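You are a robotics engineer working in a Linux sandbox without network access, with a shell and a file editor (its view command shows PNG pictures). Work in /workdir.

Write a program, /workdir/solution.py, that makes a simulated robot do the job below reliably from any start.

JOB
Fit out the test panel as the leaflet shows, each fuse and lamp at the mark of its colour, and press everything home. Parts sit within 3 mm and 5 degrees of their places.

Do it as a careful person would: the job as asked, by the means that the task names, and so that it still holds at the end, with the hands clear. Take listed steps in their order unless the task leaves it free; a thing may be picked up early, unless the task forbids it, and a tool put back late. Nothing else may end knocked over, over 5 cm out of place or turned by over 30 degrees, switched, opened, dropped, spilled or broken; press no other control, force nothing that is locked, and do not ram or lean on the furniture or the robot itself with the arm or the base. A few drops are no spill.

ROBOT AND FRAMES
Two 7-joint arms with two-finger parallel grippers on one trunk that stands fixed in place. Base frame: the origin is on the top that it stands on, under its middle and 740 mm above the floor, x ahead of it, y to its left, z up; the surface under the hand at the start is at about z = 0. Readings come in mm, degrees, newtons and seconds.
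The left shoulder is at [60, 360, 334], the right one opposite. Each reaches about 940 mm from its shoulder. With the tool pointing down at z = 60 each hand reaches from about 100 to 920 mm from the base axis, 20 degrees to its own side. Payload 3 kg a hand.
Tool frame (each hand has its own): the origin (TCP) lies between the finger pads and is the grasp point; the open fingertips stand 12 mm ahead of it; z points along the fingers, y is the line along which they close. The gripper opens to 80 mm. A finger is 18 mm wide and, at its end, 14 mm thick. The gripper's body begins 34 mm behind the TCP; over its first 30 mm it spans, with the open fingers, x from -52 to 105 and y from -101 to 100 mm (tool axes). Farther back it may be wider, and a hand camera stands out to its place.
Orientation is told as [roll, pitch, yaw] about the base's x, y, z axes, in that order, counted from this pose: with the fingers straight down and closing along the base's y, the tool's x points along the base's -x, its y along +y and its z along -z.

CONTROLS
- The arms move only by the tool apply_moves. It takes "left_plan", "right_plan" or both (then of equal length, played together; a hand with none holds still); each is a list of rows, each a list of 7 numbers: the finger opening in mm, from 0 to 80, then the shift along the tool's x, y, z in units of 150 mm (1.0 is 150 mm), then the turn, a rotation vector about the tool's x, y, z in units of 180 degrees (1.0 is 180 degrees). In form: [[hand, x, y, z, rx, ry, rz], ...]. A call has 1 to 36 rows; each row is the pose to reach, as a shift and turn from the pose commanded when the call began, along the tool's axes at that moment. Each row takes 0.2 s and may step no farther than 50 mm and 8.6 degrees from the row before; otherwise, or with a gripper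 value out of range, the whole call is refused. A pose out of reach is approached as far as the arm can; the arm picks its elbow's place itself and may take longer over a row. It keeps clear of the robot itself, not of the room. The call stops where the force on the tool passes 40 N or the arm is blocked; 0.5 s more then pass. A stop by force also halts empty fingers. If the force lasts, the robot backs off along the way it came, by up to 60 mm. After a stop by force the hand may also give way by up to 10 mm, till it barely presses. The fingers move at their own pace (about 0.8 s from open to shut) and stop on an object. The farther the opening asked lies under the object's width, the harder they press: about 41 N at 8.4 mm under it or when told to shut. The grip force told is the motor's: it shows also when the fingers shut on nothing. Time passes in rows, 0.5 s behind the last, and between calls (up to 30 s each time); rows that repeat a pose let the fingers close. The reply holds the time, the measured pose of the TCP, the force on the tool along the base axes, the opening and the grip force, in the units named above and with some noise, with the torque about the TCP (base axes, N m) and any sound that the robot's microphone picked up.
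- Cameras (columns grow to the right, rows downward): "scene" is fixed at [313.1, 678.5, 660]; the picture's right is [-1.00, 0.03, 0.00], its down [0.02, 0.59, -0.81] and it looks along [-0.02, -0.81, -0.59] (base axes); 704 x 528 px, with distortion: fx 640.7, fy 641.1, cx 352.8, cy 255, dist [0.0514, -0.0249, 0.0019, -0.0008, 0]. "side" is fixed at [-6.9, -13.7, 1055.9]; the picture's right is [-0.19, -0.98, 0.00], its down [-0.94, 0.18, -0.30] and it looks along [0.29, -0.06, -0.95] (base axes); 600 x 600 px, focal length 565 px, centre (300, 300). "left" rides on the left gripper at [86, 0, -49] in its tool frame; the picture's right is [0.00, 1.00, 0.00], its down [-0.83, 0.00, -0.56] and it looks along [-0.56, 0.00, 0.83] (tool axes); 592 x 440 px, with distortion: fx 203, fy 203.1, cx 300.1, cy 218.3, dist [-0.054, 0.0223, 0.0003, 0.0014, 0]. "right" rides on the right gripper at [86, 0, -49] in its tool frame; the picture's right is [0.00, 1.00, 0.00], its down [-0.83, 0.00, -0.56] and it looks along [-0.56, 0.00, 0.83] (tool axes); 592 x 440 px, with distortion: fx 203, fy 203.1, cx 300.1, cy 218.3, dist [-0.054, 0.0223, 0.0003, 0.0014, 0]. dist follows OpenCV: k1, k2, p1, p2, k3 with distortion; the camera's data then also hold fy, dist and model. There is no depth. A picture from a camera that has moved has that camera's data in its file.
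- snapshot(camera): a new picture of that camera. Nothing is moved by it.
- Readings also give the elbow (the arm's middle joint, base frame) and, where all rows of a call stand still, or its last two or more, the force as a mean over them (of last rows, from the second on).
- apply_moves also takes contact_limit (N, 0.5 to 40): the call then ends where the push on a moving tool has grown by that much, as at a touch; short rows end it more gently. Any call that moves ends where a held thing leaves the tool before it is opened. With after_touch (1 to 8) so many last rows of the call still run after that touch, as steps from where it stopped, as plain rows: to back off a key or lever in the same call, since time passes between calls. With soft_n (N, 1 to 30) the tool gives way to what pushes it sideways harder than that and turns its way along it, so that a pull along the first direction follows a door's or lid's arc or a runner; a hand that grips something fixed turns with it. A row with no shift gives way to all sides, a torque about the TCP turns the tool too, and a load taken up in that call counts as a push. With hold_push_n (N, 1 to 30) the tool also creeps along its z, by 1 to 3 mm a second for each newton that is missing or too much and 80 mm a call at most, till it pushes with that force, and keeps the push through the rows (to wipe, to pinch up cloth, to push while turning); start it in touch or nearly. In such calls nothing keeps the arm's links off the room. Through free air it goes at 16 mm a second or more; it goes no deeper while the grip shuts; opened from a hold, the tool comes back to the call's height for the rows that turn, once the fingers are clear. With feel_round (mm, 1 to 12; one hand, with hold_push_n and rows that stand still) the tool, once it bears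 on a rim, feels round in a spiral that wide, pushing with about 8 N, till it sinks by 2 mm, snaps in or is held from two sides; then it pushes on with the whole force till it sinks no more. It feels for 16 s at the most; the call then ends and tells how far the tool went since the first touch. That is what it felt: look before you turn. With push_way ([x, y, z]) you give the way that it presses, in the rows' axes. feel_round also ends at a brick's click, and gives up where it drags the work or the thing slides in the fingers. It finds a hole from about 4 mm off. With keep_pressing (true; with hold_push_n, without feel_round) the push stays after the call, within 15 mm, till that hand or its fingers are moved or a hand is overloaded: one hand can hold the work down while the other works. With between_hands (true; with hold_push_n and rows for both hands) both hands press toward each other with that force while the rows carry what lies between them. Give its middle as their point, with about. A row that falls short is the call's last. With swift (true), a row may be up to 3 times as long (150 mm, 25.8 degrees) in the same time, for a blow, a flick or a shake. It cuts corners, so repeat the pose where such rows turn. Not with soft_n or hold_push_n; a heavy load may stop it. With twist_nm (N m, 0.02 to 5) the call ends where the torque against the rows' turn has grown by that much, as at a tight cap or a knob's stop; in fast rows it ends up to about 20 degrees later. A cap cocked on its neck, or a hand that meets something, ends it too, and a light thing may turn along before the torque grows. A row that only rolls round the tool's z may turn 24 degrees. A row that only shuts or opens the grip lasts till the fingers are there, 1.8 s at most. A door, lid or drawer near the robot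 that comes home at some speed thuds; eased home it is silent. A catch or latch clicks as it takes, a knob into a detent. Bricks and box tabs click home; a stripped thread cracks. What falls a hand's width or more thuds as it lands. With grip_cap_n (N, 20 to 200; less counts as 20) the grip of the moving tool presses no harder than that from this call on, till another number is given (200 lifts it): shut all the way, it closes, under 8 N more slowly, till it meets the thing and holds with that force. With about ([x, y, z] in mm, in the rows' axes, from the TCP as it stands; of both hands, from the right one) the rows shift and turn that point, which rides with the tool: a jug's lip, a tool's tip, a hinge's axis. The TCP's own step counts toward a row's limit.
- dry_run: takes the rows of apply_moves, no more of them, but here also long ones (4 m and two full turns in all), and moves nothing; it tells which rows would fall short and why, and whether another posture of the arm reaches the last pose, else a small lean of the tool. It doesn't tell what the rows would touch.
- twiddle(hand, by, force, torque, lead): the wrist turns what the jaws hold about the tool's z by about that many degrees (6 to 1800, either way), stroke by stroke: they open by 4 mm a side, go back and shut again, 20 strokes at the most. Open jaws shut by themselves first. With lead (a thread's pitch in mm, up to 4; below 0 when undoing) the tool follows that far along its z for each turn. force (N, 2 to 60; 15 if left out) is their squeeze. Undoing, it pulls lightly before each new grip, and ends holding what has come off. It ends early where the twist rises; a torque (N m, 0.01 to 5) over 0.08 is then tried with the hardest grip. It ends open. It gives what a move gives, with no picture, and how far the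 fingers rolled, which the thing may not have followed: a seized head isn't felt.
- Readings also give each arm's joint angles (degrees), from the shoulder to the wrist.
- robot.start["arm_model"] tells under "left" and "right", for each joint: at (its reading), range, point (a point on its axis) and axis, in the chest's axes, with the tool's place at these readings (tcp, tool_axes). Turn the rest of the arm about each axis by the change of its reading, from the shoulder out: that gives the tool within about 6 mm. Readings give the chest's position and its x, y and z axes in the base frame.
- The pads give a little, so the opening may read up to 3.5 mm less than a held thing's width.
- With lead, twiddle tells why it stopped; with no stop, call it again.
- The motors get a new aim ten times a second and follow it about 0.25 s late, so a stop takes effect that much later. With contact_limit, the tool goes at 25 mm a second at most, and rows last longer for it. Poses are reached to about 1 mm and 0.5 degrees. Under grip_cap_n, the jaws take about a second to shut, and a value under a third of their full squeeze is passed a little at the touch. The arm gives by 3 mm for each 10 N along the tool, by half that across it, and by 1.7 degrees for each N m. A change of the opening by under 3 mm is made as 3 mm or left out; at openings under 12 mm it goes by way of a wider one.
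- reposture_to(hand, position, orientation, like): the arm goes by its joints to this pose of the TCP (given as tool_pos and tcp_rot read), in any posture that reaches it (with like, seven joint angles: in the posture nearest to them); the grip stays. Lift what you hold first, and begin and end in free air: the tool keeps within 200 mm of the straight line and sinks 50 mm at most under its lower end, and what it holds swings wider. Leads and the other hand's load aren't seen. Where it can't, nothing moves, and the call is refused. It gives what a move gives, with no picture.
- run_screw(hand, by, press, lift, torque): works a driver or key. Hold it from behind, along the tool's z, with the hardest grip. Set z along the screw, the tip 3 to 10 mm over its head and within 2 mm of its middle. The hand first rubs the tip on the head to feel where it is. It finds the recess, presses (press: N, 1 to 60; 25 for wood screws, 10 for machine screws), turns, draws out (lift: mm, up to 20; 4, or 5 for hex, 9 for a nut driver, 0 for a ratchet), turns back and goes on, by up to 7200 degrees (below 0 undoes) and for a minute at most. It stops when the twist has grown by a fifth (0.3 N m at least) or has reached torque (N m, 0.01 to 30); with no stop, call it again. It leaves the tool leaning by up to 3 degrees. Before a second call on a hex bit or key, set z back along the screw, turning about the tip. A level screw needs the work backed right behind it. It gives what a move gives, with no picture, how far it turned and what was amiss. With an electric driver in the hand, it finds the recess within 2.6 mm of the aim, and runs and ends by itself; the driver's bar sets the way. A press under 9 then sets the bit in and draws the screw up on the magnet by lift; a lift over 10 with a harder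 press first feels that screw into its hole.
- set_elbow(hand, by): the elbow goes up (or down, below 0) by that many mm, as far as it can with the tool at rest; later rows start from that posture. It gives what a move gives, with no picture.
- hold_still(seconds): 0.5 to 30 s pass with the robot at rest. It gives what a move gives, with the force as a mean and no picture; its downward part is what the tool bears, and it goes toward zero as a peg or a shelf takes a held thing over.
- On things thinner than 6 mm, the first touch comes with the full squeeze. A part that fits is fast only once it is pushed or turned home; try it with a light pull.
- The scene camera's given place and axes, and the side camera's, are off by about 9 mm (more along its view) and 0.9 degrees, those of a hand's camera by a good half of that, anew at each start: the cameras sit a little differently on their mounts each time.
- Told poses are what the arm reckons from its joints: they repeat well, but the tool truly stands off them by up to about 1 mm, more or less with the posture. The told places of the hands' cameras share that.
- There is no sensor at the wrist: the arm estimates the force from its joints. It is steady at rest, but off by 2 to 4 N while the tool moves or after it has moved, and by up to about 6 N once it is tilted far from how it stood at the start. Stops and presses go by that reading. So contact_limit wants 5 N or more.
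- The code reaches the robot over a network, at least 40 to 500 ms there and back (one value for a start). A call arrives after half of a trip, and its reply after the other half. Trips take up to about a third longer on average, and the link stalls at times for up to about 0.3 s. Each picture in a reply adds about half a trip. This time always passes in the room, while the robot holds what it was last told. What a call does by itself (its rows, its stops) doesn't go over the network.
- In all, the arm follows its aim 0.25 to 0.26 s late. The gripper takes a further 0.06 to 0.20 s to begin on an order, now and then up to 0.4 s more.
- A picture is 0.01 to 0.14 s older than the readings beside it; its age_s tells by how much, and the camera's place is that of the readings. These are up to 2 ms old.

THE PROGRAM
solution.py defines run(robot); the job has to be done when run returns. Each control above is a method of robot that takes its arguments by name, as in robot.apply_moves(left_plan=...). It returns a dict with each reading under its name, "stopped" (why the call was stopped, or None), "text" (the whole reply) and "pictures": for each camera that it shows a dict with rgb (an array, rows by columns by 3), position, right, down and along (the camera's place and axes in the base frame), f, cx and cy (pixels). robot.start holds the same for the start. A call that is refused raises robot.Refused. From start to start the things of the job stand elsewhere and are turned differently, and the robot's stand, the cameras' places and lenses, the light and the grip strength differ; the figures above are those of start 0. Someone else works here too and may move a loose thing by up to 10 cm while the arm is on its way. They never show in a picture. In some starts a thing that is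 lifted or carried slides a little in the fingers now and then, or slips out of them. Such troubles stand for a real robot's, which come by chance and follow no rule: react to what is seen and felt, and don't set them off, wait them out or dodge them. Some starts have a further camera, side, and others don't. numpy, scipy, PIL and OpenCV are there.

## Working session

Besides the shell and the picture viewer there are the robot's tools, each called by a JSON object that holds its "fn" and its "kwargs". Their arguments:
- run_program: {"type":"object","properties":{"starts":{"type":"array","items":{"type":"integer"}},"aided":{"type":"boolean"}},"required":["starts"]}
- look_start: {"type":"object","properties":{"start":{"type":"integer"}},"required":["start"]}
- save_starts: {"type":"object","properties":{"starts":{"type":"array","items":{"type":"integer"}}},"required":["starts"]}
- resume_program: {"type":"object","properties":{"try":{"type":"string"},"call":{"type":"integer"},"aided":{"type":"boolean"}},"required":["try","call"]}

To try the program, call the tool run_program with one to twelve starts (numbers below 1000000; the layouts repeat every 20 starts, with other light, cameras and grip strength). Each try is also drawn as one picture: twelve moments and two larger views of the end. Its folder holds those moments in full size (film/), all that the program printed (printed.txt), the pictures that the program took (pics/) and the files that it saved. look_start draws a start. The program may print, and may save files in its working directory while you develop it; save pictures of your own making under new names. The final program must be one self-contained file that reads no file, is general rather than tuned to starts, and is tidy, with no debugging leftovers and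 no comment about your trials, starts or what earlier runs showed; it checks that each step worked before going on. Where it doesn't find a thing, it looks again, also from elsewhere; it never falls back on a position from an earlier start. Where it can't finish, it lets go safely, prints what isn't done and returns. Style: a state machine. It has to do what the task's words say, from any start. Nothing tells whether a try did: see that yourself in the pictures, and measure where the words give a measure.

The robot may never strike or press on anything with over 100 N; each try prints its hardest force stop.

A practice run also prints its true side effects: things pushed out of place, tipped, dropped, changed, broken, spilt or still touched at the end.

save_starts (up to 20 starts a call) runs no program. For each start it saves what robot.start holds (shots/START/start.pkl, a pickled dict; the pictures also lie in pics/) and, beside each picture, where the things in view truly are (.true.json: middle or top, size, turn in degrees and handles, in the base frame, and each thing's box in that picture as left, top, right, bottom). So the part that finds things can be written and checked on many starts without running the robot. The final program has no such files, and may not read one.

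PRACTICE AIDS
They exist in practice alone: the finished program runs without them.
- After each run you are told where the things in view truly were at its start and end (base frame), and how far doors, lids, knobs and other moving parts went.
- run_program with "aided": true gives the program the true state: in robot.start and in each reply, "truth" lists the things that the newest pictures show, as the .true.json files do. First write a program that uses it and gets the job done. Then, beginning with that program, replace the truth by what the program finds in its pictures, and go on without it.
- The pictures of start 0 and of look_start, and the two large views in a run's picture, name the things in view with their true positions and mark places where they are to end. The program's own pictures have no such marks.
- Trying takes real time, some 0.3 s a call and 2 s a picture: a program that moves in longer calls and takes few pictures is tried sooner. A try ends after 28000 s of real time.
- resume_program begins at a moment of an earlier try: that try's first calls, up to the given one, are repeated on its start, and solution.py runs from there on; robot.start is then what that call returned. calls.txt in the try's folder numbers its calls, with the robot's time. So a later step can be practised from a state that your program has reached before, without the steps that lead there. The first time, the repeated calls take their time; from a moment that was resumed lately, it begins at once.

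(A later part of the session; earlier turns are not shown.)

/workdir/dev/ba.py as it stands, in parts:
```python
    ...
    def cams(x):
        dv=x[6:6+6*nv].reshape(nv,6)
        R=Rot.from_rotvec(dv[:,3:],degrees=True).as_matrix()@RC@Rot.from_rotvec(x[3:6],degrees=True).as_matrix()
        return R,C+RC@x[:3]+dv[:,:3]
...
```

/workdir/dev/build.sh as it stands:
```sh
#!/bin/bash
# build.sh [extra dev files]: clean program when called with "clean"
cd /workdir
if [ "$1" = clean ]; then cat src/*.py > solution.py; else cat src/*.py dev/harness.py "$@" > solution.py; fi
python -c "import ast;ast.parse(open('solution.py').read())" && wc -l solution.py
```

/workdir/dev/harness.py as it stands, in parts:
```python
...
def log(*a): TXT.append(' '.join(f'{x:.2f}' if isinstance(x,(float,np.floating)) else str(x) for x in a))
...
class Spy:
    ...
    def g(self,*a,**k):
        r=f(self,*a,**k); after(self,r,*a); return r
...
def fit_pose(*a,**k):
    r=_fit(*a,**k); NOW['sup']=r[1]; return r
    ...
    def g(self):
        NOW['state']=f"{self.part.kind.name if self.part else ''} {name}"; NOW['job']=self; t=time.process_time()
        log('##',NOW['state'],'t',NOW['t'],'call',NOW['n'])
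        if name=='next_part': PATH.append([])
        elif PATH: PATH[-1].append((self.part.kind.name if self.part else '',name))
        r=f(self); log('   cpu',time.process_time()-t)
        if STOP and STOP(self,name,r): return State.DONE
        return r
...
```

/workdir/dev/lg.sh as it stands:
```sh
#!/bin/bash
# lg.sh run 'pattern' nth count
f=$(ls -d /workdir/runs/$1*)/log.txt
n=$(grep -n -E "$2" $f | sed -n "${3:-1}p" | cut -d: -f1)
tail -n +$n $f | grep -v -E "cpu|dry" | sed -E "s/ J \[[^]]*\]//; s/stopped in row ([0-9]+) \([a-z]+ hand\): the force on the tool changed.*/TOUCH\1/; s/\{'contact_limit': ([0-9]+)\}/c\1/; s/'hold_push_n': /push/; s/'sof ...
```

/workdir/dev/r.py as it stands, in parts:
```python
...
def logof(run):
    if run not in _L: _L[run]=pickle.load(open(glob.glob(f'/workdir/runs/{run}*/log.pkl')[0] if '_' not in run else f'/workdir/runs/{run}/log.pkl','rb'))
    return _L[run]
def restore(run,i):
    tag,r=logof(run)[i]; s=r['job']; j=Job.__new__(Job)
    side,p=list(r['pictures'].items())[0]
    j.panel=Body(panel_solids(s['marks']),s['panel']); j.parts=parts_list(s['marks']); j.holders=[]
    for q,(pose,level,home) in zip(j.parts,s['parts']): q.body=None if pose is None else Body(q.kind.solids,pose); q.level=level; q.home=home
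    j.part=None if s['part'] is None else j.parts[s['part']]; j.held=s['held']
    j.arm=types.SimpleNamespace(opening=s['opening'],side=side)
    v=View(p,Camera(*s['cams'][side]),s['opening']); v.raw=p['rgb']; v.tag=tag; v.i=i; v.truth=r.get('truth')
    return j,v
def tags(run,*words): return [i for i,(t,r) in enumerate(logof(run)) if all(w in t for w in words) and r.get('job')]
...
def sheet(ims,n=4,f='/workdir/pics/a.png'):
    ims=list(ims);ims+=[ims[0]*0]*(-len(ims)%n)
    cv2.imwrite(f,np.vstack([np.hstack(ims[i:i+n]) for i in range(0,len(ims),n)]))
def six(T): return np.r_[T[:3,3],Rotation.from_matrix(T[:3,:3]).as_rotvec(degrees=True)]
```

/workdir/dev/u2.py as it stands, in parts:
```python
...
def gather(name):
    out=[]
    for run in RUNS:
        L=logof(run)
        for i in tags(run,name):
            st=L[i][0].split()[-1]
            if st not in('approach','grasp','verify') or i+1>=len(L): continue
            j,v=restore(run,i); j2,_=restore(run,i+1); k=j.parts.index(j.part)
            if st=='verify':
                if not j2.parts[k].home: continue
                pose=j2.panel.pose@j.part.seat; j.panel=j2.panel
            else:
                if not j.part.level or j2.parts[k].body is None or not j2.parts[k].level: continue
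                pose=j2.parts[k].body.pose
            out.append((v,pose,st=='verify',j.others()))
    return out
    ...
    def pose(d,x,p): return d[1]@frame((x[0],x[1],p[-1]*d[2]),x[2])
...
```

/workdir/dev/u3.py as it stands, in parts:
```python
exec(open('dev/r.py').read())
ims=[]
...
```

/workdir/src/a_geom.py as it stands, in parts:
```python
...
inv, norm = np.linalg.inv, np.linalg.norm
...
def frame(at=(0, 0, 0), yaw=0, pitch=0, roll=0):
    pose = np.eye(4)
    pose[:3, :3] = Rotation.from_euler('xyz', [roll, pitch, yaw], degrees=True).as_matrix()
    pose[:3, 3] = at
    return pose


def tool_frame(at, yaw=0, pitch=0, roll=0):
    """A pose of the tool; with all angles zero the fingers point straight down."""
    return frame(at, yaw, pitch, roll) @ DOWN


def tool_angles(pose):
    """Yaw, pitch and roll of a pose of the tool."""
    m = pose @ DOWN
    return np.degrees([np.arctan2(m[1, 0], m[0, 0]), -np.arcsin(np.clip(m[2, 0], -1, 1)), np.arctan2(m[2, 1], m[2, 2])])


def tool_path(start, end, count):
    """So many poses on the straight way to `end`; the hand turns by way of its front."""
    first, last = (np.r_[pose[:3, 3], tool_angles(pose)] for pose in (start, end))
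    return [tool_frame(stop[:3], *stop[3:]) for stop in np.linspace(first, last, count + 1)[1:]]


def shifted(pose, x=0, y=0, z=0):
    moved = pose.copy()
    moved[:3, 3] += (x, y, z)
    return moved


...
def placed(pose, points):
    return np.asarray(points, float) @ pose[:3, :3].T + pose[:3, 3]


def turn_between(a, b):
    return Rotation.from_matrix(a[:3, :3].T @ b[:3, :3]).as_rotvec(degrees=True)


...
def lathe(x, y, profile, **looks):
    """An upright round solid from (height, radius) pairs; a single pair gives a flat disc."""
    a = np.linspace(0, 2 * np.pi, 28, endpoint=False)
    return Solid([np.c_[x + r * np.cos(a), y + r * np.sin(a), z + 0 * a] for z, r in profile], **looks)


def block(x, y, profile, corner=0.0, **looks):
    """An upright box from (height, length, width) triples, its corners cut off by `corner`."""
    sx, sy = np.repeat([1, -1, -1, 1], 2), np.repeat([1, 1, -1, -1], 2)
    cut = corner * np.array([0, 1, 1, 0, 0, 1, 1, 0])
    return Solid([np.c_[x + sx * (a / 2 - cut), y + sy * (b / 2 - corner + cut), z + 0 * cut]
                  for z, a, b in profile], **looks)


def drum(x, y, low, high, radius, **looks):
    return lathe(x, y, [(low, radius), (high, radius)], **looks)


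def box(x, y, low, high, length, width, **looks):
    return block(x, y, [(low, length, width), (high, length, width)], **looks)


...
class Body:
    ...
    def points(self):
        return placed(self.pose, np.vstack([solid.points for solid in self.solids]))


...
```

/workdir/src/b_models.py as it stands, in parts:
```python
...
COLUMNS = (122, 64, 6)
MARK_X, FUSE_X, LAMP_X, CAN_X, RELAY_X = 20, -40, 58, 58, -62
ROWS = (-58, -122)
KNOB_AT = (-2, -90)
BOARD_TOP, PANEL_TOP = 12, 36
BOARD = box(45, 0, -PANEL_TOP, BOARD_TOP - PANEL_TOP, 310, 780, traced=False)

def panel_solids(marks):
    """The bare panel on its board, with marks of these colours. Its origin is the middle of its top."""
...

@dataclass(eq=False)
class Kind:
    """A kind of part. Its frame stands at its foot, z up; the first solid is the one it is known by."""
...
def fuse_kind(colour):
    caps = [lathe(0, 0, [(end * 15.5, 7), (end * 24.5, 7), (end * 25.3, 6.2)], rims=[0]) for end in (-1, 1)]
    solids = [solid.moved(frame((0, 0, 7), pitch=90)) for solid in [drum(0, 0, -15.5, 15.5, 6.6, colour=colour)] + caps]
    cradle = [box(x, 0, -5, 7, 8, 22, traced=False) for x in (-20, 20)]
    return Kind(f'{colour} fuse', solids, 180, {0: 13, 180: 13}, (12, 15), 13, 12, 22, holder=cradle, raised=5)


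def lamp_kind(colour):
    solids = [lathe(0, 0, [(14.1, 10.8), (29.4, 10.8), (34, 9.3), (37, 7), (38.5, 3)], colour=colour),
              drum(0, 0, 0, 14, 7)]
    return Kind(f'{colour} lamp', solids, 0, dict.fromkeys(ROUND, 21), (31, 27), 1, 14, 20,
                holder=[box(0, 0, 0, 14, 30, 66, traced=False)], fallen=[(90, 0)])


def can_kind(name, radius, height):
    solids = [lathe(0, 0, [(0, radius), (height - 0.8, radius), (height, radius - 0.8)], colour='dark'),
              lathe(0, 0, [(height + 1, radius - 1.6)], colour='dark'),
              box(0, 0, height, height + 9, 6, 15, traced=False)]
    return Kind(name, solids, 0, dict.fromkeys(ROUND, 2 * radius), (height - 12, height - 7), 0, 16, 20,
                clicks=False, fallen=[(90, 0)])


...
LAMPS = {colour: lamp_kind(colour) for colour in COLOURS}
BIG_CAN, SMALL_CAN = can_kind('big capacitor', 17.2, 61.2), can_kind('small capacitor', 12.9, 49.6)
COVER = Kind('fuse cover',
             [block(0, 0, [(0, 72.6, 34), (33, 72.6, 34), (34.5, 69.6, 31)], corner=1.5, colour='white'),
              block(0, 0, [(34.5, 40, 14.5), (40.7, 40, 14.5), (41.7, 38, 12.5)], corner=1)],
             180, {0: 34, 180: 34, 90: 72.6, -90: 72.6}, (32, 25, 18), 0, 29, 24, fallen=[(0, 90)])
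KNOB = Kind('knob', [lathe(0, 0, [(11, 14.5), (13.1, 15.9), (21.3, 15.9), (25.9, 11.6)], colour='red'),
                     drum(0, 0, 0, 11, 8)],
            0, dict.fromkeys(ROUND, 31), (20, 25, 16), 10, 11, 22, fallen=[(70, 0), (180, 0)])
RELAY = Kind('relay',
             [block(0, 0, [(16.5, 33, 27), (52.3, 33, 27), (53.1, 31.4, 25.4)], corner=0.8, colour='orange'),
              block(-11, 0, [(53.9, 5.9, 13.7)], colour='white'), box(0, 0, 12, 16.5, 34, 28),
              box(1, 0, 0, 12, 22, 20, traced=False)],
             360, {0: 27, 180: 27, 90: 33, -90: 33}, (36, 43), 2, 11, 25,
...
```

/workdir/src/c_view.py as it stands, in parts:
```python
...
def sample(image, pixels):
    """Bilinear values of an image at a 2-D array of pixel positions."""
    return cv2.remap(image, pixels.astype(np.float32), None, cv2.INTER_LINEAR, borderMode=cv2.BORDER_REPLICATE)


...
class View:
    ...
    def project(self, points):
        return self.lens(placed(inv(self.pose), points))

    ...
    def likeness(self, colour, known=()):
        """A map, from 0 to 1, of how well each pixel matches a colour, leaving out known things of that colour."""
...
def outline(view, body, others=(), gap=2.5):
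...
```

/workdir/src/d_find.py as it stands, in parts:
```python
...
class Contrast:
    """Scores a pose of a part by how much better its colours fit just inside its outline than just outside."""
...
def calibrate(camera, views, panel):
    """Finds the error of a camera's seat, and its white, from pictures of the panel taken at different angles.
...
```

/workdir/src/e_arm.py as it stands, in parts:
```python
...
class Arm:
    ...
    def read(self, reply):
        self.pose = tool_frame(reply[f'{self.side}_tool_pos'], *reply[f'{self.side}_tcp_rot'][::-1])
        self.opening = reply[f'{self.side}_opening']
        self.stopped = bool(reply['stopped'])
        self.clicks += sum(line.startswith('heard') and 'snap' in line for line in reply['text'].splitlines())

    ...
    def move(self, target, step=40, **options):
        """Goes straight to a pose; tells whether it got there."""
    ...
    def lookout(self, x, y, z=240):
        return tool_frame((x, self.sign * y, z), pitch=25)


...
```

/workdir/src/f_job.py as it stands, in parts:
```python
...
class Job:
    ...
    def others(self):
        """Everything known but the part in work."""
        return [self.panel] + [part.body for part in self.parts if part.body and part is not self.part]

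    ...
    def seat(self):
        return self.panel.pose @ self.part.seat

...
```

```bash
cd /workdir && python - <<'EOF'
s=open('src/b_models.py').read()
a=s.index('BOARD = box'); b=s.index('@dataclass(eq=False)\nclass Kind')
s=s[:a]+'''BOARD = box(45, 0, -PANEL_TOP, BOARD_TOP - PANEL_TOP, 310, 780)
PLATE = box(0, 0, BOARD_TOP - PANEL_TOP, -1.5, 189.5, 309.5, corner=1.5)


def fittings(marks):
    """What is on the bare panel, with marks of these colours. Its origin is the middle of the panel's top."""
    solids = [lathe(x, y, [(0.5, 3.5)]) for x, y in product((-87, 87), (-147, 147))]
    for y, colour in zip(COLUMNS, marks):
        solids += [block(MARK_X, y, [(0.4, 24.3, 24.3)], colour=colour),
                   box(FUSE_X, y, 0.5, 9.2, 65.8, 26.8, corner=1.5, colour='white'),
                   lathe(LAMP_X, y, [(13.5, 7.7)]), drum(LAMP_X, y, 0, 13.5, 13.3, traced=False)]
        solids += [box(FUSE_X + x, y, 9, 25, 17, 21, colour='yellow', traced=False) for x in (-22, 22)]
    for y, outer, inner in zip(ROWS, (21.6, 17.1), (17.9, 13.3)):
        solids += [lathe(CAN_X, y, [(15.2, outer)]), lathe(CAN_X, y, [(15.2, inner)]),
                   drum(CAN_X, y, 0, 15.2, outer, traced=False),
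                   box(RELAY_X, y, 0, 11.9, 37.9, 31.9, corner=1.5, colour='white')]
        solids += [lathe(RELAY_X + x, y + side, [(11.9, 2.2)]) for x, side in ((10, 0), (-8, 8), (-8, -8))]
    return solids + [lathe(*KNOB_AT, [(5.2, 12)]), drum(*KNOB_AT, 0, 20, 4.5, traced=False)]


'''+s[b:]
s=s.replace("[(end * 15.5, 7), (end * 24.5, 7), (end * 25.3, 6.2)]","[(end * 15.5, 6.9), (end * 24.9, 6.9), (end * 25.6, 6)]").replace("frame((0, 0, 7), pitch=90)) for solid in [drum(0, 0, -15.5, 15.5, 6.6,","frame((0, 0, 7), pitch=90)) for solid in [drum(0, 0, -15.5, 15.5, 6.7,")
s=s.replace("[(14.1, 10.8), (29.4, 10.8), (34, 9.3), (37, 7), (38.5, 3)]","[(14, 11.1), (27.7, 11.1), (33, 9.8), (37, 6.6), (38.4, 3)]")
s=s.replace("""[(0, radius), (height - 0.8, radius), (height, radius - 0.8)], colour='dark'),
              lathe(0, 0, [(height + 1, radius - 1.6)], colour='dark'),
              box(0, 0, height, height + 9, 6, 15, traced=False)]""","""[(0, radius), (height - 0.9, radius), (height, radius - 0.9)], colour='dark'),
              lathe(0, 0, [(height + 0.8, radius - 1.5)], colour='dark'),
              box(0, 0, height, height + 8, 6, 15, traced=False)]""")
s=s.replace("17.2, 61.2), can_kind('small capacitor', 12.9, 49.6)","17.4, 62.3), can_kind('small capacitor', 12.9, 50.1)")
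s=s.replace("""[block(0, 0, [(0, 72.6, 34), (33, 72.6, 34), (34.5, 69.6, 31)], corner=1.5, colour='white'),
              block(0, 0, [(34.5, 40, 14.5), (40.7, 40, 14.5), (41.7, 38, 12.5)], corner=1)]""","""[block(0, 0, [(0, 72.4, 34.4), (32, 72.4, 34.4), (33, 71.4, 32.4)], corner=1.5, colour='white'),
              block(0, 0, [(33, 37.2, 14.8), (41.5, 37.2, 14.8), (42.5, 35.2, 12.8)], corner=1)]""")
s=s.replace("[(11, 14.5), (13.1, 15.9), (21.3, 15.9), (25.9, 11.6)]","[(11.3, 14.1), (13, 16), (21.6, 16), (25.8, 12.2)]").replace("drum(0, 0, 0, 11, 8)","drum(0, 0, 0.5, 11.3, 8.8)")
s=s.replace("""[(16.5, 33, 27), (52.3, 33, 27), (53.1, 31.4, 25.4)], corner=0.8, colour='orange'),
              block(-11, 0, [(53.9, 5.9, 13.7)], colour='white'), box(0, 0, 12, 16.5, 34, 28),""","""[(17.2, 33.4, 27.4), (52.3, 33.4, 27.4), (53.1, 31.8, 25.8)], corner=0.8, colour='orange'),
              block(-10.9, 0, [(54.1, 6, 14)], colour='white'), box(0, 0, 11, 17.2, 33.4, 27.6, traced=False),""")
s=s.replace("box(1, 0, 0, 12, 22, 20, traced=False)","box(1, 0, 0, 11, 22, 20, traced=False)")
open('src/b_models.py','w').write(s)
for f in ['src/d_find.py','dev/r.py']:
    s=open(f).read().replace('panel_solids(','fittings('); open(f,'w').write(s)
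EOF
cat > dev/u5.py <<'EOF'
exec(open('dev/r.py').read())
rng=np.random.default_rng(0)
for run in ['012_start1','012_start7','012_start8','012_start9']:
    L=logof(run); cams={}
    for side in('left','right'):
        V=[restore(run,i) for i in tags(run,'survey')]; V=[(j,v) for j,v in V if j.arm.side==side]
        cam=V[0][1].camera
        for j,v in V: v.camera=cam
        panel,sup=calibrate(cam,[v for j,v in V],V[0][0].panel); cams[side]=cam; print(run,side,six(cam.error),six(panel.pose),round(sup,2)); cams[side+'z']=panel.pose[2,3]
    out=[]
    for i in tags(run):
        st=L[i][0].split()[-1]
        if st not in('align','verify') or (run=='012_start7' and i>70): continue
        j,v=restore(run,i); v.camera=cams[j.arm.side]
        bl=j.others()[1:]+[Body(j.part.kind.solids,v.tool@j.held) if j.held is not None else j.part.body]
        R=[]
        for d in [(1.2,0),(-1.2,0),(0,1.2),(0,-1.2)]:
            j.panel.pose=frame((280+d[0],-120+d[1],cams[j.arm.side+'z']))
            b,sup=fit_pose([v],j.panel,(1.5,1.5,.15,.01,.01,.2),bl,pivot=frame(j.seat()[:3,3]),within=130)
            R.append(np.r_[(b.pose@j.part.seat)[:2,3]-j.part.seat[:2,3]-(280,-120),sup])
        R=np.array(R); n=len(outline(v,j.panel,bl).points)
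        out.append(f"{L[i][0].split()[-2][:3]}{st[0]} {R[:,0].mean():.1f},{R[:,1].mean():.1f}"+(f"±{np.ptp(R[:,:2],axis=0).max():.1f}" if np.ptp(R[:,:2],axis=0).max()>.3 else '')+(f" s{R[:,2].mean():.2f} n{n}" if R[:,2].mean()<.7 else ''))
    print(' | '.join(out))
EOF
python dev/u5.py
```

```text
012_start1 left [12.27  7.87  1.42 -0.24  0.33 -0.5 ] [ 279.54 -119.72   34.89    0.07    0.01    0.53] 0.84
012_start1 right [ 0.53  6.26 -5.63  0.01  0.05 -0.6 ] [ 281.55 -120.01   34.74    0.04   -0.02   -0.05] 0.9
fusa -0.5,1.0 | fusa -0.4,1.2 | fusv -0.5,1.1 | fusa -0.3,0.8 | fusa -0.2,0.9 | fusv -0.4,0.7 | fusa -0.1,0.7 | fusa -0.4,0.8 | fusv -0.0,0.6 | cova -0.3,1.0 | cova -0.4,0.9 | covv -0.5,1.5 | cova -0.1,1.1 | cova -0.4,1.0 | covv -0.5,1.2 | cova 0.2,1.2 | cova -0.1,1.0 | covv 0.6,1.4 | lama -0.1,0.6 | lama -0.0,0.6 | lamv 0.1,0.8 | lama -0.2,1.3 | lama 0.2,1.4 | lamv 0.4,1.5 | lama 0.5,0.9 | lama 0.7,1.0 | lamv 0.6,1.2 | capa 1.4,0.4 | capa 0.4,0.2±3.5 | capv 0.8,0.2±3.3 | capa 1.5,0.1 | capa 1.5,0.3±0.3 | capa 1.4,0.3 | capv 1.2,0.1 | knoa 1.4,0.6 | knoa 1.3,0.3±1.6 | knov 1.5,0.6 | rela 1.5,1.2 | rela 1.6,0.5±2.1 s0.65 n172 | relv 1.7,0.5±3.7 s0.59 n144 | rela 0.8,1.3±2.9 | rela 0.9,1.1±3.0 s0.66 n106
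012_start7 left [ 1.44  6.14  2.09  0.01  0.11 -0.98] [ 279.79 -120.53   34.78    0.02    0.02   -0.02] 0.87
012_start7 right [-7.6  -5.29  3.79  0.45  0.46 -0.43] [ 280.66 -119.97   34.13    0.04   -0.02    1.05] 0.85
fusa -0.3,-0.5 | fusa -0.2,-0.6 | fusv -0.3,-0.3 | fusa -0.2,-0.5 | fusa -0.2,-0.6 | fusv -0.2,-0.6 | fusa -0.2,-0.8 | fusa -0.1,-0.7 | fusv 0.1,-0.6 | cova 0.1,-0.5 | cova -0.3,-0.6 | covv -0.1,-0.9 | cova -0.1,-0.7 | cova -0.2,-0.2±3.0 | covv -0.4,-0.4 | cova -0.5,-0.5 | cova -0.6,-0.4 | cova -0.4,-0.5 | covv -1.6,0.3±0.3 s0.69 n231 | lama -1.4,0.6 | lama -1.4,0.6 | lamv -1.5,0.5
012_start8 left [ 1.49  2.55  5.07  0.69 -0.35  0.28] [ 280.38 -120.29   34.68    0.     -0.03   -0.19] 0.9
012_start8 right [-4.97 -1.43 -1.79  0.33  0.4  -0.21] [ 279.56 -120.23   35.41   -0.03   -0.01    0.03] 0.91
fusa 0.5,-0.4 | fusa 0.4,-0.5 | fusv 0.3,-0.5 | fusa 0.4,-0.7 | fusa 0.6,-0.7 | fusv 0.6,-0.6 | fusa 0.5,-0.7 | fusa 0.7,-0.6 | fusv 0.6,-0.9 | cova 0.3,-0.6 | cova 0.3,-0.6 | covv 0.2,-0.8 | cova 0.6,-0.5 | cova 0.5,-0.5 | covv 0.6,-0.7 | cova 0.8,-0.6 | cova 0.7,-0.8 | cova 0.7,-0.6 | covv 0.5,-0.8 | lama 0.6,-0.4 | lama 0.4,-0.5 | lamv 0.7,-0.7 | lama 0.2,-0.8 | lama 0.5,-0.5 | lamv 0.6,-0.6 | lama 0.7,-0.8 | lama 0.7,-0.7 | lamv 0.6,-0.7 | capa -0.5,-0.4 | capa -0.3,-0.3 | capv -0.3,-0.2 | capv -0.2,-0.4 | capa -0.2,-0.3 | capa 0.1,-0.4 | capv 0.1,-0.4 | knoa -0.2,-0.3 | knoa -0.3,-0.1 | knov -0.5,-0.2 | rela -0.4,-0.4 | rela -0.2,-0.4 | relv -0.4,0.1 s0.68 n155 | rela 0.1,-0.2±1.6 | rela -0.3,-0.1±0.4 | relv -0.5,-0.2
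012_start9 left [ 4.96  5.19  7.92  0.61 -0.31  0.21] [ 280.23 -120.15   34.85    0.07    0.01   -0.05] 0.89
012_start9 right [ 1.05  4.8  -7.16  0.45 -0.1  -0.16] [ 279.38 -119.33   35.64    0.06   -0.      0.09] 0.9
fusa 0.3,-0.0 | fusa 0.3,-0.2 | fusv 0.2,0.0 | fusa 0.3,-0.4 | fusa 0.4,-0.3 | fusv 0.4,-0.2 | fusa 0.6,-0.2 | fusa 0.5,-0.4 | fusv 0.6,-0.4 | cova 0.4,-0.2 | cova 0.3,-0.2 | cova -0.6,0.6 | cova -0.8,0.6±0.4 | covv -0.6,0.5 | cova -0.3,0.7 | cova -0.4,0.7 | cova -0.3,0.6 | cova -0.5,0.6 | cova -0.2,1.0±2.6 | cova -0.3,0.9±2.8 | covv -0.7,0.8 | cova -0.8,1.1 | cova -0.6,0.6 | covv -0.4,0.8±0.8 s0.64 n181 | lama -0.8,0.7 | lama -0.8,0.8 | lamv -0.7,0.9 | lama -0.7,1.0 | lama -0.6,1.0 | lamv -0.8,1.0 | lama -0.7,1.0 | lama -0.5,0.6 | lamv -0.6,0.8 | capa -0.8,0.7±3.2 | capa -0.1,0.7±3.6 s0.56 n641 | capa -0.3,0.7±3.7 s0.58 n629 | capa -0.3,0.6±3.8 s0.58 n632 | capa -0.1,0.4±3.8 s0.55 n623 | capa -0.1,0.7±3.6 s0.55 n636 | capv -0.3,0.8±3.8 s0.61 n610 | capv -0.1,0.6±3.6 s0.60 n638 | capa -1.3,1.8 | capa -0.5,0.8±3.0 s0.57 n548 | capv -0.5,1.1±3.1 s0.64 n529 | knoa -1.4,1.0±2.5 | knoa -1.0,0.7±4.1 | knov -1.0,0.7±3.3 | rela -1.1,1.2 | rela -0.3,0.4±4.4 | relv -0.8,0.4±3.8 s0.69 n141
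```

```bash
cd /workdir && cat > dev/u6.py <<'EOF'
exec(open('dev/r.py').read())
rng=np.random.default_rng(0); S={}
for run in ['012_start1','012_start7','012_start8','012_start9']:
    L=logof(run)
    for i in tags(run):
        st=L[i][0].split()[-1]
        if st not in('approach','grasp'): continue
        j,v=restore(run,i); p=j.part
        if not p.level: continue
        oth=j.others(); c=Contrast(p.kind.solids,[v],oth)
        def f(body):
            for reaches in ((4,3),(2,1.5)): body,sup=fit_pose([v],body,(3,3,.01,.01,.01,4),oth,reaches)
            return sup,c(body,[v],oth)[0]
        k=S.setdefault(p.kind.name.replace('red ','').replace('blue ','')+' '+st[:2],([],[]))
        k[0].append(f(p.body))
        for _ in range(3):
            a=rng.uniform(0,6.28); d=rng.uniform(10,50); k[1].append(f(Body(p.body.solids,shifted(p.body.pose,d*np.cos(a),d*np.sin(a)))))
for k,(t,f) in sorted(S.items()):
    t=np.array(t);f=np.array(f); f=f[f[:,0]<t[:,0].min()*.98] if len(f[f[:,0]<t[:,0].min()*.98]) else f; print(f'{k:22s}',len(t),'true min',t.min(0),'mean',t.mean(0),'false max',f.max(0),f.sum(1).max().round(2))
EOF
python dev/u6.py
```

```text
big capacitor ap       4 true min [0.57 0.22] mean [0.64 0.25] false max [0.19 0.04] 0.22
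big capacitor gr       3 true min [0.59 0.23] mean [0.65 0.24] false max [0.21 0.04] 0.19
fuse ap                9 true min [0.76 0.82] mean [0.78 0.85] false max [0.51 0.54] 1.05
fuse cover ap          13 true min [0.79 0.85] mean [0.86 0.9 ] false max [0.59 0.55] 1.13
fuse cover gr          11 true min [0.52 0.62] mean [0.6  0.72] false max [0.33 0.23] 0.48
fuse gr                8 true min [0.68 0.65] mean [0.74 0.78] false max [0.27 0.02] 0.26
knob ap                4 true min [0.86 0.91] mean [0.9  0.92] false max [0.31 0.14] 0.45
knob gr                3 true min [0.88 0.74] mean [0.93 0.82] false max [0.2  0.03] 0.23
lamp ap                9 true min [0.65 0.88] mean [0.75 0.91] false max [0.28 0.09] 0.34
lamp gr                7 true min [0.72 0.83] mean [0.77 0.88] false max [0.26 0.03] 0.26
relay ap               6 true min [0.97 0.81] mean [0.99 0.85] false max [0.4  0.18] 0.5
relay gr               6 true min [0.89 0.73] mean [0.94 0.77] false max [0.3 0.1] 0.27
small capacitor ap     4 true min [0.67 0.19] mean [0.72 0.21] false max [0.17 0.08] 0.21
small capacitor gr     3 true min [0.7  0.06] mean [0.71 0.08] false max [0.34 0.08] 0.42
yellow fuse ap         4 true min [0.79 0.72] mean [0.84 0.74] false max [0.38 0.17] 0.55
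yellow fuse gr         4 true min [0.66 0.38] mean [0.72 0.4 ] false max [0.27 0.13] 0.4
yellow lamp ap         5 true min [0.82 0.57] mean [0.9  0.67] false max [0.23 0.06] 0.26
yellow lamp gr         4 true min [0.73 0.37] mean [0.83 0.55] false max [0.25 0.05] 0.27
```

```bash
cd /workdir && cat > dev/u3.py <<'EOF'
exec(open('dev/r.py').read())
ims=[]
for run in ['012_start8','012_start1','012_start9']:
    j,v=restore(run,tags(run,'small cap','approach')[0])
    a=cv2.resize(v.raw[:390,:,::-1],None,fx=.8,fy=.8); m=cv2.resize((v.likeness('dark')[:390]*255).astype(np.uint8),None,fx=.8,fy=.8)
    ims.append(np.vstack([a,np.dstack([m]*3)]))
    for p in j.parts:
        if 'cap' in p.kind.name:
            r=p.kind.solids[0].points[0,0]; h=p.kind.solids[0].points[:,2].max()
            pts=placed(p.body.pose,[(-r*.5,0,h+1),(-r,0,h*.7),(-r,0,h*.3),(-r-15,0,0),(0,r+12,0)])
            c=sample(v.rgb,v.project(pts)[None])[0]; lg=np.log(c/v.camera.white+.04); med=np.median(np.log(v.rgb[...,1]/v.camera.white[1]+.04))
            print(run,p.kind.name,' '.join(f'[l{g-med:.2f} r{r_-g:.2f} y{g-b:.2f}]' for r_,g,b in lg))
sheet(ims,3)
EOF
python dev/u3.py
```

```text
012_start8 small capacitor [l-1.00 r0.39 y0.18] [l-0.82 r0.18 y0.26] [l-0.78 r0.17 y0.25] [l0.13 r0.15 y0.23] [l-0.02 r0.17 y0.24]
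012_start8 big capacitor [l-0.81 r0.30 y0.11] [l-0.14 r0.14 y0.18] [l-0.22 r0.17 y0.22] [l0.17 r0.14 y0.23] [l-0.16 r0.13 y0.18]
012_start1 small capacitor [l-1.00 r0.38 y0.14] [l-0.82 r0.18 y0.21] [l-0.79 r0.16 y0.24] [l0.05 r0.15 y0.23] [l-0.09 r0.15 y0.24]
012_start1 big capacitor [l-0.82 r0.27 y0.08] [l-0.15 r0.14 y0.19] [l-0.06 r0.12 y0.20] [l0.11 r0.14 y0.23] [l-0.73 r0.19 y0.11]
012_start9 small capacitor [l-1.05 r0.37 y0.21] [l-0.73 r0.16 y0.25] [l-0.74 r0.16 y0.24] [l0.09 r0.13 y0.25] [l-0.04 r0.16 y0.24]
012_start9 big capacitor [l-0.84 r0.30 y0.13] [l0.01 r0.14 y0.22] [l-0.09 r0.15 y0.20] [l0.09 r0.13 y0.24] [l-0.30 r0.08 y0.06]
```

View /workdir/pics/a.png

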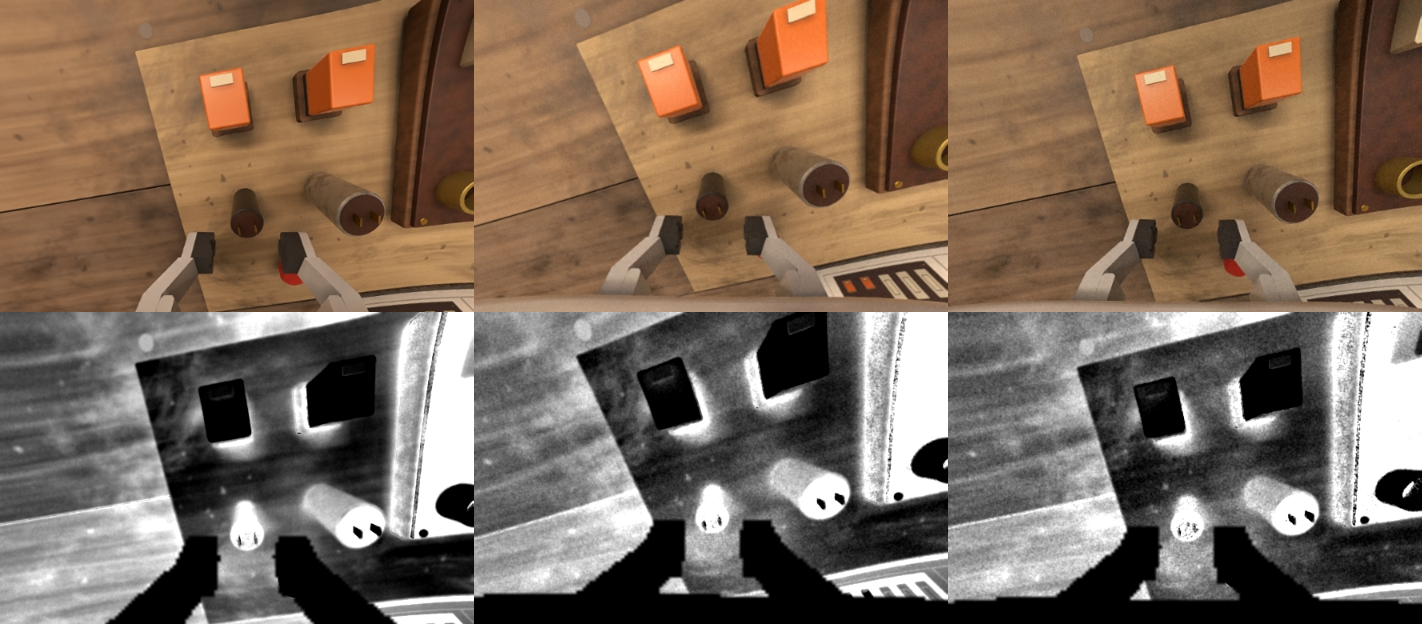

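```bash
cd /workdir && cat > dev/x2.py <<'EOF'
def run(robot):
    out=[]
    for side,at,pitch in (('left',(240,-56,150),15),('right',(220,-180,150),30)):
        a=Arm(robot,side); cmd=[a.pose.copy()]
        def go(T,tag,n=1,hold=1,**o):
            rows=[[80,*(inv(cmd[0])@p)[:3,3]/150,*turn_between(cmd[0],p)/180] for p in tool_path(cmd[0],T,n)+[T]*hold]
            a.read(robot.apply_moves(**{side+'_plan':np.array(rows).tolist()},**o)); cmd[0]=T
            out.append(f"{side[0]} {tag} {(a.pose-T)[:3,3].round(1)} {(tool_angles(a.pose)-tool_angles(T)).round(1)}")
        H=tool_frame((*at[:2],300),0,pitch)
        go(shifted(a.pose,z=300-a.pose[2,3]),'up',4); go(H,'long',18); go(H,'zero'); T=tool_frame(at,0,pitch)
        for rep in range(2):
            go(shifted(T,z=30),'down',6); 
            for k in range(4): go(shifted(T,z=27-3*k),'d3',contact_limit=8)
            go(shifted(T,z=18),'zero',contact_limit=8)
            go(shifted(T,x=.6,z=18),'x.6',contact_limit=8); go(shifted(T,x=1.2,z=18),'x.6',contact_limit=8)
            go(shifted(T,x=1.2,z=3),'d15',6,contact_limit=8); go(shifted(T,x=1.2,z=3),'hold',1,5)
            go(shifted(T,z=100),'up',4)
        go(shifted(T,z=150),'up',4); go(a.lookout(370,420,300),'away',18)
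    open('log.txt','w').write('\n'.join(out))
EOF
dev/build.sh dev/x2.py
```

```text
1319 solution.py
```

{"fn": "run_program", "kwargs": {"starts": [8]}}

```text
start 8: the program ran to its end; ended at 81 s after 54 calls; force stops 0; side effects: none; picture: runs/013_start8/film.png
truly, at the start (base frame, mm): big can capacitor middle [325.0, -355.0, 47.0], turned -90.0 degrees; small can capacitor middle [325.0, -435.0, 41.0], turned -90.0 degrees; red fuse middle [280.0, 159.0, 24.0], turned -90.0 degrees; yellow fuse middle [280.0, 94.0, 24.0], turned -90.0 degrees; blue fuse middle [280.0, 224.0, 24.0], turned -90.0 degrees; porcelain fuse cover middle [400.0, 225.0, 33.0], turned -90.0 degrees; porcelain fuse cover middle [400.0, 160.0, 33.0], turned -90.0 degrees; porcelain fuse cover middle [400.0, 95.0, 33.0], turned -90.0 degrees; red pilot lamp middle [205.0, 95.0, 31.0], turned -90.0 degrees; yellow pilot lamp middle [205.0, 225.0, 31.0], turned -90.0 degrees; blue pilot lamp middle [205.0, 160.0, 31.0], turned -90.0 degrees; mushroom knob middle [410.0, -395.0, 25.0], turned -90.0 degrees; plug-in relay middle [235.0, -355.0, 40.0], turned -90.0 degrees; plug-in relay middle [235.0, -435.0, 40.0], turned -90.0 degrees; test panel leaflet middle [595.0, -120.0, 133.0], turned -90.0 degrees
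truly, at the end (base frame, mm): big can capacitor middle [325.0, -355.0, 47.0], turned -90.0 degrees; small can capacitor middle [325.0, -435.0, 41.0], turned -90.0 degrees; red fuse middle [280.0, 159.0, 24.0], turned -90.0 degrees; yellow fuse middle [280.0, 94.0, 24.0], turned -90.0 degrees; blue fuse middle [280.0, 224.0, 24.0], turned -90.0 degrees; porcelain fuse cover middle [400.0, 225.0, 33.0], turned -90.0 degrees; porcelain fuse cover middle [400.0, 160.0, 33.0], turned -90.0 degrees; porcelain fuse cover middle [400.0, 95.0, 33.0], turned -90.0 degrees; red pilot lamp middle [205.0, 95.0, 31.0], turned -90.0 degrees; yellow pilot lamp middle [205.0, 225.0, 31.0], turned -90.0 degrees; blue pilot lamp middle [205.0, 160.0, 31.0], turned -90.0 degrees; mushroom knob middle [410.0, -395.0, 25.0], turned -90.0 degrees; plug-in relay middle [235.0, -355.0, 40.0], turned -90.0 degrees; plug-in relay middle [235.0, -435.0, 40.0], turned -90.0 degrees; towel middle [123.0, 600.0, 20.0], its own corners [[53.0, 642.0, 1.0], [11.0, 548.0, 16.0], [268.0, 559.0, 1.0], [219.0, 688.0, 1.0]], 28% lying open; test panel middle [280.0, -120.0, 36.0], turned -90.0 degrees
```

```bash
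cd /workdir && cat runs/013_start8/log.txt | sed 's/  */ /g' | paste - - 
```

```text
l up [-0.2 -0.3 0.2] [0. 0. 0.]	l long [-0.1 0. 0.5] [-0.2 -0.1 -0. ]
l zero [-0.1 0.1 0.4] [-0.2 -0.1 -0. ]	l down [-0.6 0.3 0.4] [-0.2 -0.1 -0. ]
l d3 [-0.4 -0.1 0.8] [-0.2 -0.1 -0. ]	l d3 [-0.3 0. 0.7] [-0.2 -0.1 -0. ]
l d3 [-0.4 -0.1 0.5] [-0.2 -0.1 -0. ]	l d3 [-0.3 0. 0.4] [-0.2 -0.1 -0. ]
l zero [-0.3 0. 0.6] [-0.2 -0.1 -0. ]	l x.6 [ 0.2 -0.1 0.3] [-0.2 -0.1 -0. ]
l x.6 [-0.5 -0.1 0.3] [-0.2 -0.1 -0. ]	l d15 [-0.3 -0.2 0.3] [-0.2 -0.1 -0. ]
l hold [-0.2 -0.2 0.4] [-0.2 -0.1 -0. ]	l up [-0.1 0.2 0.6] [-0.2 -0.1 -0. ]
l down [-0.1 0.2 0.7] [-0.2 -0.1 -0. ]	l d3 [-0.2 0.1 0.5] [-0.2 -0.1 -0. ]
l d3 [ 0.2 -0.2 0.6] [-0.2 -0.1 -0. ]	l d3 [ 0.2 -0.3 0.9] [-0.2 -0.1 -0. ]
l d3 [ 0.3 -0.4 0.3] [-0.2 -0.1 -0. ]	l zero [ 0.4 -0.4 0.4] [-0.2 -0.1 -0. ]
l x.6 [-0.2 -0.4 0.3] [-0.2 -0.1 -0. ]	l x.6 [ 0.2 -0.3 0.4] [-0.2 -0.1 -0. ]
l d15 [ 0.5 -0.5 0.2] [-0.2 -0.1 -0. ]	l hold [ 0.5 -0.5 0.3] [-0.2 -0.1 -0. ]
l up [ 0. -0.2 0.5] [-0.2 -0.1 -0. ]	l up [0.2 0.5 0.4] [-0.2 -0.1 -0. ]
l away [-0.5 0.4 0.8] [ 0.1 -0.1 -0.2]	r up [ 0.6 -0.3 0.1] [0. 0. 0.]
r long [ 0.1 -0.6 -0.2] [ 0.1 -0.2 0. ]	r zero [ 0.4 -0.6 -0.2] [ 0.1 -0.2 0.1]
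r down [0.1 0. 0.6] [0. 0.1 0. ]	r d3 [0.1 0. 0.4] [0. 0. 0.]
r d3 [-0.1 0. 0. ] [0. 0.1 0. ]	r d3 [ 0.2 -0.3 0.4] [0. 0. 0.]
r d3 [ 0.2 -0.2 0.2] [0. 0.1 0. ]	r zero [ 0.2 -0.2 0.3] [0. 0. 0.]
r x.6 [-0.4 -0.2 0.3] [0. 0. 0.]	r x.6 [0.1 0.1 0.4] [0. 0. 0.]
r d15 [0.3 0.1 0. ] [0. 0.1 0. ]	r hold [0.3 0.1 0.1] [0. 0. 0.]
r up [-0.4 -0.4 0.4] [0. 0. 0.]	r down [-0.1 0. 0.1] [0. 0.1 0. ]
r d3 [-0.1 0. 0. ] [0. 0.1 0. ]	r d3 [-0.1 0. -0.1] [0. 0.1 0. ]
r d3 [0. 0. 0.3] [0. 0. 0.]	r d3 [ 0.1 -0.2 0.6] [0. 0.1 0. ]
r zero [ 0.2 -0.1 0.7] [0. 0. 0.]	r x.6 [-0.4 -0.1 0.6] [0. 0. 0.]
r x.6 [-0.2 0.1 0.5] [0. 0. 0.]	r d15 [0.3 0.2 0.5] [0. 0. 0.]
r hold [0.3 0.2 0.5] [0. 0. 0.]	r up [-0.1 -0.1 0.2] [0. 0. 0.]
r up [-0.5 -0.5 0.2] [0. 0. 0.]	r away [ 0.5 -0.3 0.3] [-0.3 0.3 -0.2]
```

```bash
cd /workdir && cat > dev/x2.py <<'EOF'
def run(robot):
    out=[str([(j['range']) for j in robot.start['arm_model']['right']['joints']] if 'joints' in robot.start['arm_model']['right'] else robot.start['arm_model']['right'])[:300]]
    A={s:Arm(robot,s) for s in('left','right')}
    for a in A.values(): a.move(shifted(a.pose,z=300-a.pose[2,3])); a.move(a.lookout(370,420,300)); a.move(a.lookout(370,420))
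    for side,spots in (('left',[(220,160),(330,160),(430,160),(430,-100),(330,-400)]),('right',[(220,-400),(330,-400),(430,-400),(430,-100),(330,160)])):
        a=A[side]
        for at in spots:
            line=f'{side[0]} {at}'
            for pitch,z in((-25,28),(0,30),(20,30),(45,28),(65,50)):
                line+=f' p{pitch} '
                for yaw in range(-180,181,30):
                    T=tool_frame((*at,z),yaw,pitch)
                    path=tool_path(a.pose,shifted(T,z=150),4)+[T]
                    line+='#' if a.reaches(path) else '.' if yaw else '_'
            out.append(line)
    open('log.txt','w').write('\n'.join(out))
EOF
dev/build.sh dev/x2.py; dev/lg.sh 012_start9 "## relay grasp" 2 30
```

```text
1316 solution.py
## relay grasp t 698.90
 mv 453 r 2 [235.1 -435. 117.5] [-0.2 29.7 -0.3] F [-0.7 -1. 0.9] w 41.10 
 mv 454 r 16 c10 [235.5 -434.9 47. ] [0. 29.9 -0.2] F [-0.2 -0.2 1.9] w 41.10 
146: follow 0.27 [235.5 -434.9 10.6 -0. 0. 0.3] sup 0.60 level True
 mv 456 r 3 [235.3 -434.8 46.9] [0.2 30.3 -0.1] F [-2.1 -1.4 1.4] w 27.10 
 off_seat [194.9 -26.7 1. ] sup 0.60
## relay lift t 706.40
 mv 457 r 5 c15 [235.5 -434.6 64.6] [0.2 30.3 -0.1] F [1.7 -1. -1.6] w 27.10 
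 mv 458 r 3 [235.5 -434.9 108.9] [0.2 30.2 -0.2] F [0. -0.9 0. ] w 0 stopped in row 3 (right hand): the held thing left the tool; the commanded pose i
147: held None None
## relay dropped t 709.40
 mv 460 r 4 [235.7 -434.7 139. ] [0.2 30.2 -0.1] F [1.2 -0.7 -0.4] w 0 
## relay plan t 711.30
## relay search t 711.30
 mv 461 r 5 [235.4 -435.1 239.4] [0.4 30.2 0. ] F [0.5 -0.2 0. ] w 79.90 
 mv 462 r 9 [340.4 -159.4 239.6] [-0.3 25. -0.1] F [-0.1 -1.2 0.2] w 79.90 
 mv 464 r 5 [379.6 -301.4 239.4] [0.1 25.1 0. ] F [-0.1 -0.3 0.3] w 79.90 
 mv 466 r 5 [339.1 -439.3 240.4] [0.2 25.1 0. ] F [0.4 -1.7 1.4] w 79.90 
 mv 468 r 2 [370.5 -419.7 240.3] [-0.2 24.7 -0.1] F [0.1 -0.9 -0.9] w 79.90 
 mv 469 l 8 [339.4 159.7 239.7] [0.1 24.9 0. ] F [-0.4 2.9 -0.4] w 80.10 
 mv 471 l 5 [380.2 300.3 240. ] [0. 24.9 0. ] F [-1.8 1.3 -0.6] w 80.10 
 mv 473 l 5 [339.6 439.8 240.3] [0. 25.2 0. ] F [-0.6 1.1 -0.1] w 80.10 
 found relay [220. -463.7 25.7 86.7 28.7 27.7] True
## relay plan t 727.90
 plan None
## relay finish t 727.90
 mv 475 l 2 [370.1 419.7 239.5] [0. 25.1 -0.1] F [-0.6 1.4 0. ] w 80.10 
```

{"fn": "run_program", "kwargs": {"starts": [8]}}

```text
start 8: the program ran to its end; ended at 44 s after 656 calls; force stops 0; side effects: none; picture: runs/014_start8/film.png
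truly, at the start (base frame, mm): big can capacitor middle [325.0, -355.0, 47.0], turned -90.0 degrees; small can capacitor middle [325.0, -435.0, 41.0], turned -90.0 degrees; red fuse middle [280.0, 159.0, 24.0], turned -90.0 degrees; yellow fuse middle [280.0, 94.0, 24.0], turned -90.0 degrees; blue fuse middle [280.0, 224.0, 24.0], turned -90.0 degrees; porcelain fuse cover middle [400.0, 225.0, 33.0], turned -90.0 degrees; porcelain fuse cover middle [400.0, 160.0, 33.0], turned -90.0 degrees; porcelain fuse cover middle [400.0, 95.0, 33.0], turned -90.0 degrees; red pilot lamp middle [205.0, 95.0, 31.0], turned -90.0 degrees; yellow pilot lamp middle [205.0, 225.0, 31.0], turned -90.0 degrees; blue pilot lamp middle [205.0, 160.0, 31.0], turned -90.0 degrees; mushroom knob middle [410.0, -395.0, 25.0], turned -90.0 degrees; plug-in relay middle [235.0, -355.0, 40.0], turned -90.0 degrees; plug-in relay middle [235.0, -435.0, 40.0], turned -90.0 degrees; test panel leaflet middle [595.0, -120.0, 133.0], turned -90.0 degrees
truly, at the end (base frame, mm): big can capacitor middle [325.0, -355.0, 47.0], turned -90.0 degrees; small can capacitor middle [325.0, -435.0, 41.0], turned -90.0 degrees; red fuse middle [280.0, 159.0, 24.0], turned -90.0 degrees; yellow fuse middle [280.0, 94.0, 24.0], turned -90.0 degrees; blue fuse middle [280.0, 224.0, 24.0], turned -90.0 degrees; porcelain fuse cover middle [400.0, 225.0, 33.0], turned -90.0 degrees; porcelain fuse cover middle [400.0, 160.0, 33.0], turned -90.0 degrees; porcelain fuse cover middle [400.0, 95.0, 33.0], turned -90.0 degrees; red pilot lamp middle [205.0, 95.0, 31.0], turned -90.0 degrees; yellow pilot lamp middle [205.0, 225.0, 31.0], turned -90.0 degrees; blue pilot lamp middle [205.0, 160.0, 31.0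], turned -90.0 degrees; mushroom knob middle [410.0, -395.0, 25.0], turned -90.0 degrees; plug-in relay middle [235.0, -355.0, 40.0], turned -90.0 degrees; plug-in relay middle [235.0, -435.0, 40.0], turned -90.0 degrees; towel middle [123.0, 600.0, 20.0], its own corners [[53.0, 642.0, 1.0], [11.0, 548.0, 16.0], [268.0, 559.0, 1.0], [219.0, 688.0, 1.0]], 28% lying open; test panel middle [280.0, -120.0, 36.0], turned -90.0 degrees
```

```bash
cd /workdir && cat runs/014_start8/log.txt
```

```text
{'at': [-3.59, -5.88, 0.2, 125.77, 0.01, 60.12, -3.4], 'range': [[-164.0, 164.0], [-99.0, 99.0], [-164.0, 164.0], [6.0, 174.0], [-164.0, 164.0], [-33.0, 179.0], [-209.0, 119.0]], 'point': [[60.0, -360.0, 0.0], [60.0, -360.0, 0.0], [27.7, -358.0, 314.4], [109.6, -362.8, 322.8], [483.0, -385.0, 203.0]
l (220, 160) p-25 ......_...... p0 ......_...... p20 ..######..... p45 .#######..... p65 .########....
l (330, 160) p-25 .#########... p0 .##########.. p20 .##########.. p45 .#########... p65 .#########...
l (430, 160) p-25 .##########.. p0 .##########.. p20 .##########.. p45 .##########.. p65 .##########..
l (430, -100) p-25 .########.... p0 .#########... p20 .##########.. p45 .##.#######.. p65 .##...####...
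l (330, -400) p-25 ....##_...... p0 ......_...... p20 ......_...... p45 ......_..#... p65 ......_.##...
r (220, -400) p-25 ......_...... p0 ......_...... p20 ......_...... p45 ....####..... p65 ....####.....
r (330, -400) p-25 ###..._..#### p0 .##########.. p20 ...#######... p45 ..########... p65 ..########...
r (430, -400) p-25 ############# p0 ############# p20 ############# p45 .###########. p65 .###########.
r (430, -100) p-25 ...########## p0 #.########### p20 #.########### p45 #.########### p65 #.###########
r (330, 160) p-25 ....######### p0 ...########## p20 ...########## p45 #.######..### p65 ...#####....#
```

```bash
cd /workdir && python - <<'EOF'
import re,numpy as np
for run in ['012_start8','012_start9']:
    L=open(f'runs/{run}/log.txt').read().split('\n'); out=[]
    for i,l in enumerate(L):
        if l.startswith('##') and ' release ' in l:
            mv=[x for x in L[i-8:i] if ' mv ' in x][-1:]+L[i+1:i+3]
            P=[[np.array(g.split(),float) for g in re.findall(r'\[([^\]]*)\]',x)[:3]] for x in mv]
            out.append(f"{l.split()[-6][:4]} {(P[1][0]-P[0][0]).round(1)} F{P[1][2][2]:.0f} {(P[2][0]-P[1][0]-(0,0,35)).round(1)}")
    print(re.sub(' +',' ',' | '.join(out)))
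EOF
grep -m1 -B1 -A6 "stopped in row" runs/012_start8/calls.txt | cut -c1-500 | head; grep -h -o -m3 "stopped in row.*" runs/012_start8/log.txt | head -2
```

```text
fuse [0.1 0. 0.2] F-0 [-1.2 2.3 -8.8] | fuse [-0.1 0. 0.1] F-1 [-0.8 1.5 -9.1] | fuse [-0.1 0. 0.1] F0 [-2.1 1.3 -7.7] | cove [0. 0.1 0. ] F-1 [ -1.4 2.5 -10.8] | cove [-0.1 0. 0. ] F0 [ -1.3 3.1 -10. ] | cove [-0.2 0.1 -0.1] F0 [-0.9 1.5 -8.6] | lamp [0. 0. 0.] F0 [-1.6 2.1 -7.8] | lamp [ 0.1 0. -0.1] F-0 [-1.7 1.8 -8.2] | lamp [ 0. 0. -0.1] F0 [-2.3 0.5 -7.1] | capa [0.1 0. 0.1] F0 [-1.5 0. -6. ] | capa [ 0. -0.1 0.2] F1 [-1.6 -0.2 -6.6] | capa [-0.1 0. 0. ] F1 [-2. -0.1 -5.9] | knob [-0.1 0. 0. ] F2 [-1.3 -0.7 -3.6] | rela [0. 0. 0.] F3 [-1.2 -0.6 -5.6] | rela [0. 0. 0.] F3 [-2.1 0.5 -6. ]
fuse [0. 0.1 0.2] F0 [-2.1 2.1 -9.6] | fuse [0. 0. 0.1] F2 [-2.1 2.1 -9. ] | fuse [0. 0. 0.1] F0 [-1.5 1.8 -7.9] | cove [0. 0. 0.] F0 [ -1.7 2.5 -10.1] | cove [0. 0. 0.] F1 [ -1.5 3. -12.2] | cove [0. 0. 0.] F0 [ -2.3 2.5 -10. ] | lamp [ 0. -0.1 -0.1] F0 [-1.6 2.1 -8.1] | lamp [0. 0. 0.] F0 [-1.5 1.9 -6.9] | lamp [-0.1 0. 0. ] F1 [-2.1 2. -7.1] | capa [-0.1 -0.1 0.3] F-0 [-2.2 -0.5 -8.4] | capa [-0.1 0. 0.2] F-2 [-2.3 -0.5 -6.2] | capa [0. 0. 0.] F-0 [-2.6 -0.7 -6.9] | knob [0. 0. 0.1] F-0 [-3.1 -1.3 -4.5] | rela [-0.1 0. 0. ] F0 [-1.7 -1.4 -5.9]
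stopped in row 7 (left hand): the force on the tool changed by as much as was asked; the commanded pose now lies on the row's line, as far along as the tool got
stopped in row 6 (left hand): the force on the tool changed by as much as was asked; the commanded pose now lies on the row's line, as far along as the tool got
```

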